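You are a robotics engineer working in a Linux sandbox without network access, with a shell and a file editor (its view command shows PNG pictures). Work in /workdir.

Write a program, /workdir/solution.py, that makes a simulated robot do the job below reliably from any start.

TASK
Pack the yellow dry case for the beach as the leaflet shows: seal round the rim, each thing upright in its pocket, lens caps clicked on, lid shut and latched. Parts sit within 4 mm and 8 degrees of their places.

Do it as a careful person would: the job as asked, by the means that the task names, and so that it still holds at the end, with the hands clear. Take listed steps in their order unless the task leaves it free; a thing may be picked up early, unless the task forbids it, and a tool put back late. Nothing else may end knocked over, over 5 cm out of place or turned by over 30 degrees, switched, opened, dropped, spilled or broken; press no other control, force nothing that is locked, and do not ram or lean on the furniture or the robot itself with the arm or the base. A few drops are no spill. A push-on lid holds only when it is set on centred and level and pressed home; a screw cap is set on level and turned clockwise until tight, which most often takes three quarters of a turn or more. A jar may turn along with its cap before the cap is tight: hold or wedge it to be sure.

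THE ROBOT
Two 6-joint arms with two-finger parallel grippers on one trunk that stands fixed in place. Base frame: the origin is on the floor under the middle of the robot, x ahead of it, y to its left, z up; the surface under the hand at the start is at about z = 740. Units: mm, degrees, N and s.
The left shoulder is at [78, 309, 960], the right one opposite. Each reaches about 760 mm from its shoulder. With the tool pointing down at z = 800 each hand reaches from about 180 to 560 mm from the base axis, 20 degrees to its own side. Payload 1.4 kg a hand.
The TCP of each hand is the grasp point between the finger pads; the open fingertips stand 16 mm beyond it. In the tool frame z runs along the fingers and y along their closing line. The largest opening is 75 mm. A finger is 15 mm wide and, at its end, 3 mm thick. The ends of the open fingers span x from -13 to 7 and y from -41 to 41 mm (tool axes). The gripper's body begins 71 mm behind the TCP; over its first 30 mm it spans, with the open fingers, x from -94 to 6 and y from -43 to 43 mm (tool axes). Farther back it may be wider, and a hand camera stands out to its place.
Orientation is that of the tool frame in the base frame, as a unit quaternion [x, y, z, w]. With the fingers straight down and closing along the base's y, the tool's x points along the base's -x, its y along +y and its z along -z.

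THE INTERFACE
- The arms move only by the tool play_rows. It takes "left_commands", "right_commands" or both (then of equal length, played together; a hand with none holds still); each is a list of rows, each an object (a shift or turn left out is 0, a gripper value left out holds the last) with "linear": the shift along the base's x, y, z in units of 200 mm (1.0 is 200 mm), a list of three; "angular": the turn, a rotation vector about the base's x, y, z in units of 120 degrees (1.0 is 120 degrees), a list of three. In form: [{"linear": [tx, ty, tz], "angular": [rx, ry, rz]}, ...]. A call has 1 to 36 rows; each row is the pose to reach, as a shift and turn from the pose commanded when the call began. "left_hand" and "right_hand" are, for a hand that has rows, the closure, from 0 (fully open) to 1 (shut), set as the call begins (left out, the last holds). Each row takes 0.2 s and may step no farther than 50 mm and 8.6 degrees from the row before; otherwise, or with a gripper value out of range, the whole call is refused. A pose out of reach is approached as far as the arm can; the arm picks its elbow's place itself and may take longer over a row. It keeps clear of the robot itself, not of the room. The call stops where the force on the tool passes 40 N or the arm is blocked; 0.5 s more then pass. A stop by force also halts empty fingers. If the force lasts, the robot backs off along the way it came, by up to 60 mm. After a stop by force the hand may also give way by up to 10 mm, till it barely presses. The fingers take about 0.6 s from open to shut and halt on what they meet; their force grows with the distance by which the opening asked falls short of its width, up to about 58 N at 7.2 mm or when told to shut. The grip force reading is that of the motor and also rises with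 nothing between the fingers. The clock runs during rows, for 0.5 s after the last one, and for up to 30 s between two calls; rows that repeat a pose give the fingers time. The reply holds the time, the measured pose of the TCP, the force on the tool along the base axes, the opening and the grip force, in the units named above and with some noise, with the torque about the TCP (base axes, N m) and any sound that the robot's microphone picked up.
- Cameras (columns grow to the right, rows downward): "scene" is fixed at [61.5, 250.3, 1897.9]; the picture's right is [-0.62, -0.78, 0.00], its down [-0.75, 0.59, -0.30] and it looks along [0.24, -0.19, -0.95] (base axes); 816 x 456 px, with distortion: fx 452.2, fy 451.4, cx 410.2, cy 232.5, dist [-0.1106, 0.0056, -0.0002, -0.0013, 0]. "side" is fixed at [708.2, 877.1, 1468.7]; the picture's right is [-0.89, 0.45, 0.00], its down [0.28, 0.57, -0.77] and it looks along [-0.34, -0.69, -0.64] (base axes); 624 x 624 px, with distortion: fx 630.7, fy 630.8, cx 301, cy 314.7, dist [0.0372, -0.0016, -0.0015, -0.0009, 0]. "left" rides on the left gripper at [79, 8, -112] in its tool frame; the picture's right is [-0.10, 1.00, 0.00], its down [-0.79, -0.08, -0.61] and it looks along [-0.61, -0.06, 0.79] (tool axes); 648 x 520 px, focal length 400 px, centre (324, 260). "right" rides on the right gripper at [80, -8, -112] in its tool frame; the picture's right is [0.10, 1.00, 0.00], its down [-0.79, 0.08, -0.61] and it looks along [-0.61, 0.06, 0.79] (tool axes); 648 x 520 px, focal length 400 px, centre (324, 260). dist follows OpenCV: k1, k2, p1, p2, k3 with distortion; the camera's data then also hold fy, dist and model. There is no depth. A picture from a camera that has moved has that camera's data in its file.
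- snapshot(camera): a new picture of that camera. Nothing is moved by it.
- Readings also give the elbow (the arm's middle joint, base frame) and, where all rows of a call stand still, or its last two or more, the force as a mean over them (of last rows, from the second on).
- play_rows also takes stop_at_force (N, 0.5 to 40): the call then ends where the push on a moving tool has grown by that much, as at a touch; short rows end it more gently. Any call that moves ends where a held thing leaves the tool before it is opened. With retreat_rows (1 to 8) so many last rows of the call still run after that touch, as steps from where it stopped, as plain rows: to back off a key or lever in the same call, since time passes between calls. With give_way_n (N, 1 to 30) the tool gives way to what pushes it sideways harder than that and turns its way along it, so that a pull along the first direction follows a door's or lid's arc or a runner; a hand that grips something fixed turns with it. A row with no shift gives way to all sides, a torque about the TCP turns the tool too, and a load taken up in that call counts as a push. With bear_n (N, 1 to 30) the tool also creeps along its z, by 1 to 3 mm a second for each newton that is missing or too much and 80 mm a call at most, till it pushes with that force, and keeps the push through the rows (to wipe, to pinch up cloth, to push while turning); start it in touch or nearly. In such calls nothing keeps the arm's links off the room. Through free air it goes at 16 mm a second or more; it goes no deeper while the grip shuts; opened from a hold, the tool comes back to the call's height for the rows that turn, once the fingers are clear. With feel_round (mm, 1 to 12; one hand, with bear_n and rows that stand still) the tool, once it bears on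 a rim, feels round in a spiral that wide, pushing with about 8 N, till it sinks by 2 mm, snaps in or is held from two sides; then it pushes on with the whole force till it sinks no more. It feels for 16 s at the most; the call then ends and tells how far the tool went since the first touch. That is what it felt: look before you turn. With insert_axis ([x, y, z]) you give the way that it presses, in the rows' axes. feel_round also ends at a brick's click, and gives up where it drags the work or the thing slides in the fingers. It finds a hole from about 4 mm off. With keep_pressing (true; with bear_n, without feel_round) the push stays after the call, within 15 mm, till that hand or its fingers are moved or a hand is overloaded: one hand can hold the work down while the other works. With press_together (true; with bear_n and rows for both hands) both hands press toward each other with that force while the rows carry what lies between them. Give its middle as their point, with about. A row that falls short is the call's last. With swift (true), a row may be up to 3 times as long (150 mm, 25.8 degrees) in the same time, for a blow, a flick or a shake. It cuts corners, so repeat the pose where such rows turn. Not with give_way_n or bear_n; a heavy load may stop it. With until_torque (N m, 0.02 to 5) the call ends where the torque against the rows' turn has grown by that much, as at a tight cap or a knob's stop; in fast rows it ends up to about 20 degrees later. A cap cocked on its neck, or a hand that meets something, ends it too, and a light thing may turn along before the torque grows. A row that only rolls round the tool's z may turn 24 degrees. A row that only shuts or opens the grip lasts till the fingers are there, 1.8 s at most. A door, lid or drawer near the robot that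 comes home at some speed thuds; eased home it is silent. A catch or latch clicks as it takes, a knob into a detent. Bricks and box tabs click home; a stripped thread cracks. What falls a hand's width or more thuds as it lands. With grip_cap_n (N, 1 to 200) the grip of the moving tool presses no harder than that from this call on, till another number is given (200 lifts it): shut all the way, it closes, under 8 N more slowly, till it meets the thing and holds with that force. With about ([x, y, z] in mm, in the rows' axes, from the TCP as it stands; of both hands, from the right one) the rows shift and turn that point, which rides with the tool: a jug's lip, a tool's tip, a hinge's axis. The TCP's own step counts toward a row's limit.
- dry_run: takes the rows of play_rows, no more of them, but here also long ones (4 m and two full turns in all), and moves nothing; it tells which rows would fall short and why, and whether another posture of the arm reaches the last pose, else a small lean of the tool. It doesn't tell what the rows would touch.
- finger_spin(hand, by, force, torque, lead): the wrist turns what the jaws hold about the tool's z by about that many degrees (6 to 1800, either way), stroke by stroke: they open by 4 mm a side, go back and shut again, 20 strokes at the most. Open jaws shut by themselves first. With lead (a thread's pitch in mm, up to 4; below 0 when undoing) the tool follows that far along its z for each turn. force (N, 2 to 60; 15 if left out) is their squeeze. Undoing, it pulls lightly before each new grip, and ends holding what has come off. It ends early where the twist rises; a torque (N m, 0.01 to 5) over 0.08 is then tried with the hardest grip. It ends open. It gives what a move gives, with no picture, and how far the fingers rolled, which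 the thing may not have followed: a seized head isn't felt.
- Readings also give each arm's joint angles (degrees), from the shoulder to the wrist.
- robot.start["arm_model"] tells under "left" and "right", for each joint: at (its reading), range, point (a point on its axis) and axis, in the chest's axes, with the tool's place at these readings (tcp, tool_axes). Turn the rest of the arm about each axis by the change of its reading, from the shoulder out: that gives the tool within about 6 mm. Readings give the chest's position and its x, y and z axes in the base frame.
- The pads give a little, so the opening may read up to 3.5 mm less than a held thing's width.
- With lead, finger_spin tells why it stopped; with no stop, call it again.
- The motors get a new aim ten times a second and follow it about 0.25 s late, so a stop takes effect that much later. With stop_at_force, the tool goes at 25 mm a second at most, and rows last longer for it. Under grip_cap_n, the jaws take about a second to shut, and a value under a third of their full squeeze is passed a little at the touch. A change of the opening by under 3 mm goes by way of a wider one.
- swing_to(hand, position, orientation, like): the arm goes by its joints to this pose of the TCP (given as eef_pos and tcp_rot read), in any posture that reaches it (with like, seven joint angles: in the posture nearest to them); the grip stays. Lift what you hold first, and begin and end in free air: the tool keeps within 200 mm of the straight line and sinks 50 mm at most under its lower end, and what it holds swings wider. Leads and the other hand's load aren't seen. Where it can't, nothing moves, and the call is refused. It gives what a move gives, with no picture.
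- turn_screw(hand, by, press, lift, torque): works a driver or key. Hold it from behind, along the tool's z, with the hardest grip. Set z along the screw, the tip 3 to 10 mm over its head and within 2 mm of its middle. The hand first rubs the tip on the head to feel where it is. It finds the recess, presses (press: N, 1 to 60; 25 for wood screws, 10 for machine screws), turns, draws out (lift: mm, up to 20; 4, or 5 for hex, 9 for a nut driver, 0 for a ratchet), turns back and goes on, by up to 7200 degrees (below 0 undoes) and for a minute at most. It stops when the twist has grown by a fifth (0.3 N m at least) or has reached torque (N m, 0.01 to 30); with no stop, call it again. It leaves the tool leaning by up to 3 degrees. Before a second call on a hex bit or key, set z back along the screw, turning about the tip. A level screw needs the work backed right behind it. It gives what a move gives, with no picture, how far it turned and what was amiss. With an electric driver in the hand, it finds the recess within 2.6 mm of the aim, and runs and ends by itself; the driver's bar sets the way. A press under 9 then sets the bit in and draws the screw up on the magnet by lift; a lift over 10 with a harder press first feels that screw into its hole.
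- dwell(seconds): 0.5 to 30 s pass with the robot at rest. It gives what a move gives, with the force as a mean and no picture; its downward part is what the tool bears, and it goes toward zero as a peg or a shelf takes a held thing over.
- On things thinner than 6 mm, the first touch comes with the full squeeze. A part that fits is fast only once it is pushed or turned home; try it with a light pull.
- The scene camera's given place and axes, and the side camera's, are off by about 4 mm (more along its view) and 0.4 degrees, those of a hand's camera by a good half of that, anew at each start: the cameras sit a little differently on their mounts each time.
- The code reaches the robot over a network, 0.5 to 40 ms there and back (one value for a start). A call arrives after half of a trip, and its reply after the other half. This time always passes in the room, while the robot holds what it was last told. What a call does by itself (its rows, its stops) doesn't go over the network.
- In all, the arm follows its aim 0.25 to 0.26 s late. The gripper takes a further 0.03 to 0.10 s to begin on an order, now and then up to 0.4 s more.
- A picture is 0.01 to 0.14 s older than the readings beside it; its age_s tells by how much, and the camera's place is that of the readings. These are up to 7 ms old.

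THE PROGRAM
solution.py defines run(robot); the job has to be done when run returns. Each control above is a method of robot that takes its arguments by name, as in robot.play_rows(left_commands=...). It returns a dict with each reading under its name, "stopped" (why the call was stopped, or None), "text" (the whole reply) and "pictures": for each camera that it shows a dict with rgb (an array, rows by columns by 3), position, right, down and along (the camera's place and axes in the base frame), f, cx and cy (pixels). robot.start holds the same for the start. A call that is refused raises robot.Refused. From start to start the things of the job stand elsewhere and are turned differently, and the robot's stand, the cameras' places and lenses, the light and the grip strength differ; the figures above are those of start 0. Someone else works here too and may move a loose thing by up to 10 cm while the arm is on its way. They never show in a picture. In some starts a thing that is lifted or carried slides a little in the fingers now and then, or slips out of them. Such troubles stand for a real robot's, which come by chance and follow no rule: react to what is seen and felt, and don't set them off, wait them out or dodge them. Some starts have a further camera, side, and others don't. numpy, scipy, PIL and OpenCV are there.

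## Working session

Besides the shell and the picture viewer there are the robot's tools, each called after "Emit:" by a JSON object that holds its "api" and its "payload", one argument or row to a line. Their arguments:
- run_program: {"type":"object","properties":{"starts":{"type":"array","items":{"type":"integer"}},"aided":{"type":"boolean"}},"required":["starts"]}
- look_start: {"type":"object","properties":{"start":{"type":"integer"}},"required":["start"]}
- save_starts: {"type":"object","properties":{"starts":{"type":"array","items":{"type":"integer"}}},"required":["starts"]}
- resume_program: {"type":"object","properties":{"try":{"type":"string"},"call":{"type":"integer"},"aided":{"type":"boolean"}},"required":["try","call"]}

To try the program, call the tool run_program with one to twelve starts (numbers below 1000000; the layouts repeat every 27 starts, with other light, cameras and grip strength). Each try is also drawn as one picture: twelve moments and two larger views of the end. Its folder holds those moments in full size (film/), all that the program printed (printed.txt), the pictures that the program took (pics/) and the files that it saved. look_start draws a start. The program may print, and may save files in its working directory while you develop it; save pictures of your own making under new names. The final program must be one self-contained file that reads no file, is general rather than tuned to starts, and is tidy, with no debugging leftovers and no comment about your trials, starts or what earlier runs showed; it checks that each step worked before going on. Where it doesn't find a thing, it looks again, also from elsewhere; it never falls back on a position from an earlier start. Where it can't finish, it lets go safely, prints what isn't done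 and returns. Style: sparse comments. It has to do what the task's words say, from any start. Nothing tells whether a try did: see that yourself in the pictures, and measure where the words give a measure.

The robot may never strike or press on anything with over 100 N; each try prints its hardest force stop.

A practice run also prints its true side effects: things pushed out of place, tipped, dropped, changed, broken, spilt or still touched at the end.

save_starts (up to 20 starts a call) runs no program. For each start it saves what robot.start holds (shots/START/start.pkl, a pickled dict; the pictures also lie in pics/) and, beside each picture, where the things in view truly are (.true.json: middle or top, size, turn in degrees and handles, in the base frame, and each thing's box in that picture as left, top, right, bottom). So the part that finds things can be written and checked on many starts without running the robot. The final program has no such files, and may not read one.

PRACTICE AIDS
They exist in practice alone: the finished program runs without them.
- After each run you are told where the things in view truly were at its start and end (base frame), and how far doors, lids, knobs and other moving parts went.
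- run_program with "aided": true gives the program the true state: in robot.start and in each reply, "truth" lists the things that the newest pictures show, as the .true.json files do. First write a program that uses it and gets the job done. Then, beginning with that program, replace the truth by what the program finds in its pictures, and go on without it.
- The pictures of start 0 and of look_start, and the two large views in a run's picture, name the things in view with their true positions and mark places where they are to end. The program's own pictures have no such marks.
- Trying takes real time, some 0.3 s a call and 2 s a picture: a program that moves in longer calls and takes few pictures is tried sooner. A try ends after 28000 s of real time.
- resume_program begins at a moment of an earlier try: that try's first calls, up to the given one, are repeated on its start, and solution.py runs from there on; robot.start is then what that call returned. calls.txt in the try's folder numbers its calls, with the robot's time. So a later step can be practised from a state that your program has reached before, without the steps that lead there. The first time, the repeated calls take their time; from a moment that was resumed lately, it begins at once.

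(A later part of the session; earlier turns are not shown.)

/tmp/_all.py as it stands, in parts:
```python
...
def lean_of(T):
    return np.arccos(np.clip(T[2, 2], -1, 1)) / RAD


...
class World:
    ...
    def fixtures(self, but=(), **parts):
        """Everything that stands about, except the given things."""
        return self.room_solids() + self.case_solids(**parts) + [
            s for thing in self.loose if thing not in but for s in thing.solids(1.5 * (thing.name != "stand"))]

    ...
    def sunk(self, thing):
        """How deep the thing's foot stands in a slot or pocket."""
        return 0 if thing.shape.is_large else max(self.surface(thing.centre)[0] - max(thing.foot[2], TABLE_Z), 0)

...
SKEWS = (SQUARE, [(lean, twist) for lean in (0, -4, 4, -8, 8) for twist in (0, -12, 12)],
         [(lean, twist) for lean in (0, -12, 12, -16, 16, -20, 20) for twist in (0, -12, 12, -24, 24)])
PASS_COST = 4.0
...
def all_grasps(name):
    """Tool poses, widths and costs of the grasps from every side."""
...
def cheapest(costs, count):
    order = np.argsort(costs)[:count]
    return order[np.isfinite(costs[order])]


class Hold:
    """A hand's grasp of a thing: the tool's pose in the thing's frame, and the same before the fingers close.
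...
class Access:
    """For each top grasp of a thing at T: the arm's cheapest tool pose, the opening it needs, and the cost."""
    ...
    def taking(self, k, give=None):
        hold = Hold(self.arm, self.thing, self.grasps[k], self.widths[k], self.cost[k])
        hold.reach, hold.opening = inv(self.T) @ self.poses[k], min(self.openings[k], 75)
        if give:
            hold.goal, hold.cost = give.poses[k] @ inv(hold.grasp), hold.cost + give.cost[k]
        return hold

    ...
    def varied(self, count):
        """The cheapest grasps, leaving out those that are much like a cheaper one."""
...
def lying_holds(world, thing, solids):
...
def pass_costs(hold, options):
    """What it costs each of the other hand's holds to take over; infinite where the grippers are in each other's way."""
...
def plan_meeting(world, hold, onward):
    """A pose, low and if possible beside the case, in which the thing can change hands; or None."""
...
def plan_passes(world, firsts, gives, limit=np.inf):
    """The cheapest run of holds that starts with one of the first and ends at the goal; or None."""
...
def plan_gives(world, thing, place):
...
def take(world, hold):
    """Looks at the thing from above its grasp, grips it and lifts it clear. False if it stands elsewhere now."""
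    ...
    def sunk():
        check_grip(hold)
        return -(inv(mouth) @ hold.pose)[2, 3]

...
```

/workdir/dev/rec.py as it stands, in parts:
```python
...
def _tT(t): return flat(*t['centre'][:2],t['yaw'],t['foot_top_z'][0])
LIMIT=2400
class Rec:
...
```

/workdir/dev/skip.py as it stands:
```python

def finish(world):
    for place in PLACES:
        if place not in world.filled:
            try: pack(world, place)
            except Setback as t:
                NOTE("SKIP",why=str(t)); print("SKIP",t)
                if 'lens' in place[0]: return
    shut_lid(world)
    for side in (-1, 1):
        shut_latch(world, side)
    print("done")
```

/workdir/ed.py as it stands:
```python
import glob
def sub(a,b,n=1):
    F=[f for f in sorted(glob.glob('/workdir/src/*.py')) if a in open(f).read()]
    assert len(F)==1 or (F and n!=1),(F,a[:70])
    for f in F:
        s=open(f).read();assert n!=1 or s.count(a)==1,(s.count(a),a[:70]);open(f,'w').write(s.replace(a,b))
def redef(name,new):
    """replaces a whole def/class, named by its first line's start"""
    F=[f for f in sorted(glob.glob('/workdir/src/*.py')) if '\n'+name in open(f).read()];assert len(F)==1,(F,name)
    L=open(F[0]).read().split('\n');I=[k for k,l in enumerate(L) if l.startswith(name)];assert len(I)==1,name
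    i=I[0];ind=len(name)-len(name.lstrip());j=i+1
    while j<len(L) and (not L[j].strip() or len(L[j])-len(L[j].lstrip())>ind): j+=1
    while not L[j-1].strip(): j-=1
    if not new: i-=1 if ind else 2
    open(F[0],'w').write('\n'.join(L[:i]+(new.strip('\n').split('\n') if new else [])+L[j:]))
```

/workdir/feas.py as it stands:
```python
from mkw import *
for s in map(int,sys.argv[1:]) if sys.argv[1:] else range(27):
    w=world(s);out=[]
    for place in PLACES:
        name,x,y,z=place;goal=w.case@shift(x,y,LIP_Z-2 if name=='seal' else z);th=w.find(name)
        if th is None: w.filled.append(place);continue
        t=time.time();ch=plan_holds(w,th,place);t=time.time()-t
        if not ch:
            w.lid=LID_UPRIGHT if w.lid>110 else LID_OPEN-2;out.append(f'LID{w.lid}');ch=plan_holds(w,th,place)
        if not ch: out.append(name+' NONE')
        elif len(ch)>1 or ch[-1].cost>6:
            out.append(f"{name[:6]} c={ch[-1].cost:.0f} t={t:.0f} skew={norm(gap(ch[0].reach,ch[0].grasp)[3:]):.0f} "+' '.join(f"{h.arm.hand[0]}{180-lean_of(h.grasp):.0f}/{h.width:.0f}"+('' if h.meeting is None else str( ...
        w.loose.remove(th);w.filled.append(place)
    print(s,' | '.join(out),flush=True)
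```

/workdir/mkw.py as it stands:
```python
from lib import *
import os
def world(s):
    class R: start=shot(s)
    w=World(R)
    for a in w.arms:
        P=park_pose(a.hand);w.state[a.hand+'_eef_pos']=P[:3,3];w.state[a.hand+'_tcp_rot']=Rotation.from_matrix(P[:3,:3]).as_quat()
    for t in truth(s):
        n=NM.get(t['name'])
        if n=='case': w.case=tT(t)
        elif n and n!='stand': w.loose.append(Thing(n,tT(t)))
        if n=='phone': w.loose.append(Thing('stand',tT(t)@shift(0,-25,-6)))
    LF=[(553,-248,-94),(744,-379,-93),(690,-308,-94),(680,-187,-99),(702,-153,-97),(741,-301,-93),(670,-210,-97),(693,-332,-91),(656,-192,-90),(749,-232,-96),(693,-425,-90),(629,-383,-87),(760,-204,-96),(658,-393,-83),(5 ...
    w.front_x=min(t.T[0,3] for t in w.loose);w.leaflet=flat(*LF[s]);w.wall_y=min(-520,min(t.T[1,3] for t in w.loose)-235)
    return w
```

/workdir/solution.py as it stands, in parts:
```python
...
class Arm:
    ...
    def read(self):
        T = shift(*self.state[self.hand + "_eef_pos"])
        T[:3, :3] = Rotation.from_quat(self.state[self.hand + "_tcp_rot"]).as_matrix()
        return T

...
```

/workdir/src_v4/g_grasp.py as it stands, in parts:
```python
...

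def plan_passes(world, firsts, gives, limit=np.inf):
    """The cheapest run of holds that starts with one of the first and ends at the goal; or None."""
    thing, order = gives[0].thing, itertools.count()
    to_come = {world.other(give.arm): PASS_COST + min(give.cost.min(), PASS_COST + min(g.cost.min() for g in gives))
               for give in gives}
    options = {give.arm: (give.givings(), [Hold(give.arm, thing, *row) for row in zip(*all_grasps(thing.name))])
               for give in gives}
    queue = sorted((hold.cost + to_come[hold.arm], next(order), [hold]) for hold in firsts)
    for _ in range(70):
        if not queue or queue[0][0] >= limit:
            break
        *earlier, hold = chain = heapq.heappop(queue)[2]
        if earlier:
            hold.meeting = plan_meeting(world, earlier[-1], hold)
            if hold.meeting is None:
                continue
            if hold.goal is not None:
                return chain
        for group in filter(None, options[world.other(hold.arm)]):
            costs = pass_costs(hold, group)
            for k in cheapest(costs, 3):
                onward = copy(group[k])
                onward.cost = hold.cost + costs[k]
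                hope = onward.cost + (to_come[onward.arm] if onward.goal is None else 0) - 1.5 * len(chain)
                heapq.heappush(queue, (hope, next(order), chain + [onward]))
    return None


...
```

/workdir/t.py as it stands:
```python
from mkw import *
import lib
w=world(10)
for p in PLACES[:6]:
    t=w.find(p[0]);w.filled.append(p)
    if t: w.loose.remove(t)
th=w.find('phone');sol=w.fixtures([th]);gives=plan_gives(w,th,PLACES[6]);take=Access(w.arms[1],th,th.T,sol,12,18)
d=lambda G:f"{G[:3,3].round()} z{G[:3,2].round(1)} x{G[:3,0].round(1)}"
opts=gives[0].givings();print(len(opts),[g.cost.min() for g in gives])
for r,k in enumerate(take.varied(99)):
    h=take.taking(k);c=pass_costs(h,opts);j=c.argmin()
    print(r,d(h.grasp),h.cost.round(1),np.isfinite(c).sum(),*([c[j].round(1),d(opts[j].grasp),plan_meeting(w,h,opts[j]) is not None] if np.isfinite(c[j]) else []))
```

```bash
cd /workdir; cat >> t.py <<'E'
print('---')
pm=lib.plan_meeting
def spy(w,a,b):
    r=pm(w,a,b);print(a.arm.hand[0],d(a.grasp),'->',d(b.grasp),round(b.cost,1),b.goal is not None,r is not None);return r
lib.plan_meeting=spy
ch=plan_passes(w,[take.taking(k) for k in take.varied(12)],gives);print(ch)
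E
python3 - < t.py | sed -n '/---/,$p' | tr -s ' ' | sed -n '1,8p;30,45p'
```

```text
---
r [ 0. 0. 59.] z[ 0.4 -0. -0.9] x[ 0.9 -0. 0.4] -> [62. 0. 33.] z[-1. 0. -0.] x[-0. -1. -0.] 6.2 False True
l [62. 0. 33.] z[-1. 0. -0.] x[-0. -1. -0.] -> [ 0. 0. 62.] z[-0. -0. -1.] x[ 1. 0. -0.] 10.6 False True
l [62. 0. 33.] z[-1. 0. -0.] x[-0. -1. -0.] -> [-62. -0. 33.] z[ 1. 0. -0.] x[ 0. -1. 0.] 10.6 False False
l [62. 0. 33.] z[-1. 0. -0.] x[-0. -1. -0.] -> [-62. 0. 33.] z[ 1. -0. -0.] x[0. 0. 1.] 10.6 False False
r [ 0. 0. 59.] z[ 0.4 -0. -0.9] x[ 0.9 -0. 0.4] -> [62. -0. 33.] z[-1. -0. -0.] x[-0. 1. 0.] 6.2 False True
l [62. -0. 33.] z[-1. -0. -0.] x[-0. 1. 0.] -> [ 0. 0. 62.] z[-0. -0. -1.] x[ 1. 0. -0.] 10.6 False True
l [62. -0. 33.] z[-1. -0. -0.] x[-0. 1. 0.] -> [-62. -0. 33.] z[ 1. 0. -0.] x[ 0. -1. 0.] 10.6 False False
r [-20. 0. 59.] z[ 0.3 -0. -0.9] x[ 0.9 -0. 0.3] -> [62. -0. 33.] z[-1. -0. -0.] x[-0. 1. 0.] 6.9 False True
l [62. -0. 33.] z[-1. -0. -0.] x[-0. 1. 0.] -> [ 0. 0. 62.] z[-0. -0. -1.] x[ 1. 0. -0.] 11.3 False True
l [62. -0. 33.] z[-1. -0. -0.] x[-0. 1. 0.] -> [-62. -0. 33.] z[ 1. 0. -0.] x[ 0. -1. 0.] 11.3 False False
l [62. -0. 33.] z[-1. -0. -0.] x[-0. 1. 0.] -> [-62. 0. 33.] z[ 1. -0. -0.] x[0. 0. 1.] 11.3 False False
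r [-20. 0. 59.] z[ 0.3 -0. -0.9] x[ 0.9 -0. 0.3] -> [62. 0. 33.] z[-1. 0. -0.] x[-0. 0. 1.] 6.9 False True
l [62. 0. 33.] z[-1. 0. -0.] x[-0. 0. 1.] -> [ 0. 0. 62.] z[-0. -0. -1.] x[ 1. 0. -0.] 11.3 False True
l [62. 0. 33.] z[-1. 0. -0.] x[-0. 0. 1.] -> [-62. -0. 33.] z[ 1. 0. -0.] x[ 0. -1. 0.] 11.3 False False
l [62. 0. 33.] z[-1. 0. -0.] x[-0. 0. 1.] -> [-62. 0. 33.] z[ 1. -0. -0.] x[0. 0. 1.] 11.3 False False
r [ 0. 0. 59.] z[ 0.2 -0. -1. ] x[ 1. -0. 0.2] -> [62. 0. 33.] z[-1. 0. -0.] x[-0. -1. -0.] 7.0 False True
l [62. 0. 33.] z[-1. 0. -0.] x[-0. -1. -0.] -> [ 0. 0. 62.] z[-0. -0. -1.] x[ 1. 0. -0.] 11.4 False True
l [62. 0. 33.] z[-1. 0. -0.] x[-0. -1. -0.] -> [-62. -0. 33.] z[ 1. 0. -0.] x[ 0. -1. 0.] 11.4 False False
l [62. 0. 33.] z[-1. 0. -0.] x[-0. -1. -0.] -> [-62. 0. 33.] z[ 1. -0. -0.] x[0. 0. 1.] 11.4 False False
r [ 0. 0. 59.] z[ 0.2 -0. -1. ] x[ 1. -0. 0.2] -> [62. -0. 33.] z[-1. -0. -0.] x[-0. 1. 0.] 7.0 False True
l [62. -0. 33.] z[-1. -0. -0.] x[-0. 1. 0.] -> [ 0. 0. 62.] z[-0. -0. -1.] x[ 1. 0. -0.] 11.4 False True
l [62. -0. 33.] z[-1. -0. -0.] x[-0. 1. 0.] -> [-62. -0. 33.] z[ 1. 0. -0.] x[ 0. -1. 0.] 11.4 False False
l [62. -0. 33.] z[-1. -0. -0.] x[-0. 1. 0.] -> [-62. 0. 33.] z[ 1. -0. -0.] x[0. 0. 1.] 11.4 False False
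```

```bash
cd /workdir; cat > t2.py <<'E'
from ed import *
redef('def plan_passes','''
def outlook(holds, givings):
    """A guess at what is still to pay after each of one hand's holds: less if the other hand can take it straight home."""
    others = [giving for giving in givings if giving.arm is not holds[0].arm]
    detour = min(giving.cost + PASS_COST * (3.5 if giving in others else 2.5) for giving in givings)
    own = np.array([hold.cost for hold in holds])
    return np.min([own + detour] + [pass_costs(g, holds) + g.cost for g in others[::len(others) // 8 + 1]], 0) - own


def plan_passes(world, firsts, gives, limit=np.inf):
    """The cheapest run of holds that starts with one of the first and ends at the goal; or None."""
    thing, order, queue = gives[0].thing, itertools.count(), []
    givings = [giving for give in gives for giving in give.givings()]

    @lru_cache
    def go_betweens(arm):
        holds = [Hold(arm, thing, *row) for row in zip(*all_grasps(thing.name))]
        return holds, outlook(holds, givings)

    def extend(chain, options, to_come):
        costs = chain[-1].cost + pass_costs(chain[-1], options)
        for k in cheapest(costs + to_come, 4):
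            onward = copy(options[k])
            onward.cost = costs[k]
            heapq.heappush(queue, (costs[k] + to_come[k] - 1.5 * len(chain), next(order), chain + [onward], False))
            to_come[k] += 0.5

    for arm in world.arms if givings else ():
        holds = [hold for hold in firsts if hold.arm is arm]
        if holds:
            queue += [(hold.cost + cost, next(order), [hold], False) for hold, cost in zip(holds, outlook(holds, givings))]
    queue = sorted(queue)[:16]
    for _ in range(90):
        if not queue or queue[0][0] >= limit:
            break
        hope, _, chain, is_detour = heapq.heappop(queue)
        hold, other = chain[-1], world.other(chain[-1].arm)
        if is_detour:
            extend(chain, *go_betweens(other))
            continue
        if len(chain) > 1:
            hold.meeting = plan_meeting(world, *chain[-2:])
            if hold.meeting is None:
                continue
            if hold.goal is not None:
                return chain
        lasts = [giving for giving in givings if giving.arm is other]
        if lasts:
            extend(chain, lasts, np.zeros(len(lasts)))
        heapq.heappush(queue, (hope + 0.1, next(order), chain, True))
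    return None
''')
sub("take.varied(12)","take.varied(60)")
E
python3 - < t2.py; export OMP_NUM_THREADS=1; time (python3 - 10 22 24 26 1 < feas.py & python3 - 20 23 3 9 < feas.py; wait)
```

```text
10 phone c=17 t=1 skew=0 r25/9 l90/66[ 462 -160  867] r180/9[ 454 -190  863] l50/9[385 130 864]
20 LID88 | batter c=8 t=3 skew=13 r30/36
22 power  c=9 t=2 skew=180 r0/21 l165/21[469 -52 958] r40/21[ 379 -132  858]
23 phone c=18 t=1 skew=8 r30/9 l50/9[ 463 -162  817]
24 phone c=10 t=1 skew=0 r30/9 l55/9[ 463 -162  817]
26 LID88 | power  c=7 t=0 skew=180 r65/21 | LID120 | phone c=15 t=2 skew=20 r25/9 | card c=6 t=0 skew=8 r20/2
1 phone c=17 t=1 skew=8 r5/9 l90/66[ 460 -148  819] r45/9[ 469 -154  869] | batter c=24 t=1 skew=23 r65/18
3 power  c=10 t=1 skew=0 r45/21 l50/21[462   0 821] | phone c=9 t=1 skew=0 r65/9 l45/9[463  -2 817] | card c=10 t=15 skew=12 l35/2 | card c=18 t=3 skew=0 r30/2 l150/2[ 466 -145  898] r120/2[ 446 -158  856] l30/2[458 -11 838]
9 power  c=10 t=1 skew=180 l55/21 | phone c=9 t=0 skew=0 l50/9 | card c=16 t=1 skew=4 l60/2 r180/24[ 450 -172  854] l15/2[457 -16 901]
real	0m35.813s
user	0m58.495s
sys	0m2.010s
```

```bash
cd /workdir; cat > t2.py <<'E'
from ed import *
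redef('def plan_holds','''
def plan_holds(world, thing, place):
    """The holds, hand after hand, that bring the thing to its place; or None."""
    solids, gives = world.fixtures([thing]), plan_gives(world, thing, place)
    chain, limit = None, np.inf
    for skews in SKEWS if lean_of(thing.T) < 40 else ():
        takes = [Access(arm, thing, thing.T, solids, 12, world.sunk(thing) + 6, skews) for arm in world.arms]
        for hold in [take.taking(k, give) for take, give in zip(takes, gives) for k in cheapest(take.cost + give.cost, 1)]:
            if hold.cost - PASS_COST < limit:
                chain, limit = [hold], hold.cost - PASS_COST
        if thing.name != "seal" and limit > PASS_COST:
            passes = plan_passes(world, [take.taking(k) for take in takes for k in take.varied(60)], gives, limit)
            if passes and passes[-1].cost < limit + 1.5:
                chain, limit = passes, passes[-1].cost - 1.5
        if limit < 2.2 * PASS_COST:
            break
    return chain if chain or thing.name == "seal" else plan_passes(world, lying_holds(world, thing, solids), gives)
''')
E
python3 - < t2.py; export OMP_NUM_THREADS=1; time (python3 - 0 2 4 6 8 10 12 14 16 18 20 22 24 26 < feas.py & python3 - 1 3 5 7 9 11 13 15 17 19 21 23 25 < feas.py; wait)
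```

```text
0 
1 phone c=15 t=3 skew=16 r40/9 | batter c=24 t=1 skew=23 r65/18
2 
4 phone c=10 t=1 skew=0 r35/9 l50/9[ 463 -162  817]
6 phone c=8 t=0 skew=0 l55/9
8 
10 phone c=17 t=3 skew=0 r25/9 l90/66[ 462 -160  867] r180/9[ 454 -190  863] l50/9[385 130 864]
12 phone c=25 t=0 skew=20 r40/9 l30/9[ 478 -183  834] | card c=10 t=0 skew=12 r35/2 | card c=9 t=0 skew=12 r20/2
14 
3 phone c=9 t=1 skew=0 r65/9 l45/9[463  -2 817] | card c=10 t=13 skew=12 l35/2 | card c=14 t=5 skew=16 l40/2
5 
16 phone c=19 t=1 skew=16 r35/9 l50/9[ 463 -162  817]
7 
18 
9 power  c=10 t=0 skew=180 l55/21 | phone c=9 t=0 skew=0 l50/9 | card c=18 t=1 skew=20 r20/2
11 
13 
20 LID88 | batter c=8 t=4 skew=13 r30/36
15 
22 power  c=9 t=2 skew=180 r0/21 l165/21[469 -52 958] r40/21[ 379 -132  858]
17 
24 phone c=10 t=1 skew=0 r30/9 l55/9[ 463 -162  817]
26 LID88 | power  c=7 t=0 skew=180 r65/21 | LID120 | phone c=15 t=1 skew=20 r25/9 | card c=6 t=0 skew=8 r20/2
19 
21 phone c=10 t=3 skew=0 r35/9 l180/9[443 187 906] r40/9[456 -48 905]
23 phone c=18 t=2 skew=8 r30/9 l50/9[ 463 -162  817]
25 phone c=10 t=0 skew=0 l55/9
real	1m13.589s
user	2m9.174s
sys	0m2.643s
```

```bash
cd /workdir; sed -i 's/^LIMIT=2400/LIMIT=3600/' dev/rec.py; cat src/*.py dev/rec.py dev/skip.py > solution.py; python3 -c "import ast;ast.parse(open('/workdir/solution.py').read())"; python3 -m pyflakes solution.py 2>&1 | head -5
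```

```text
python3.13: No module named pyflakes
```

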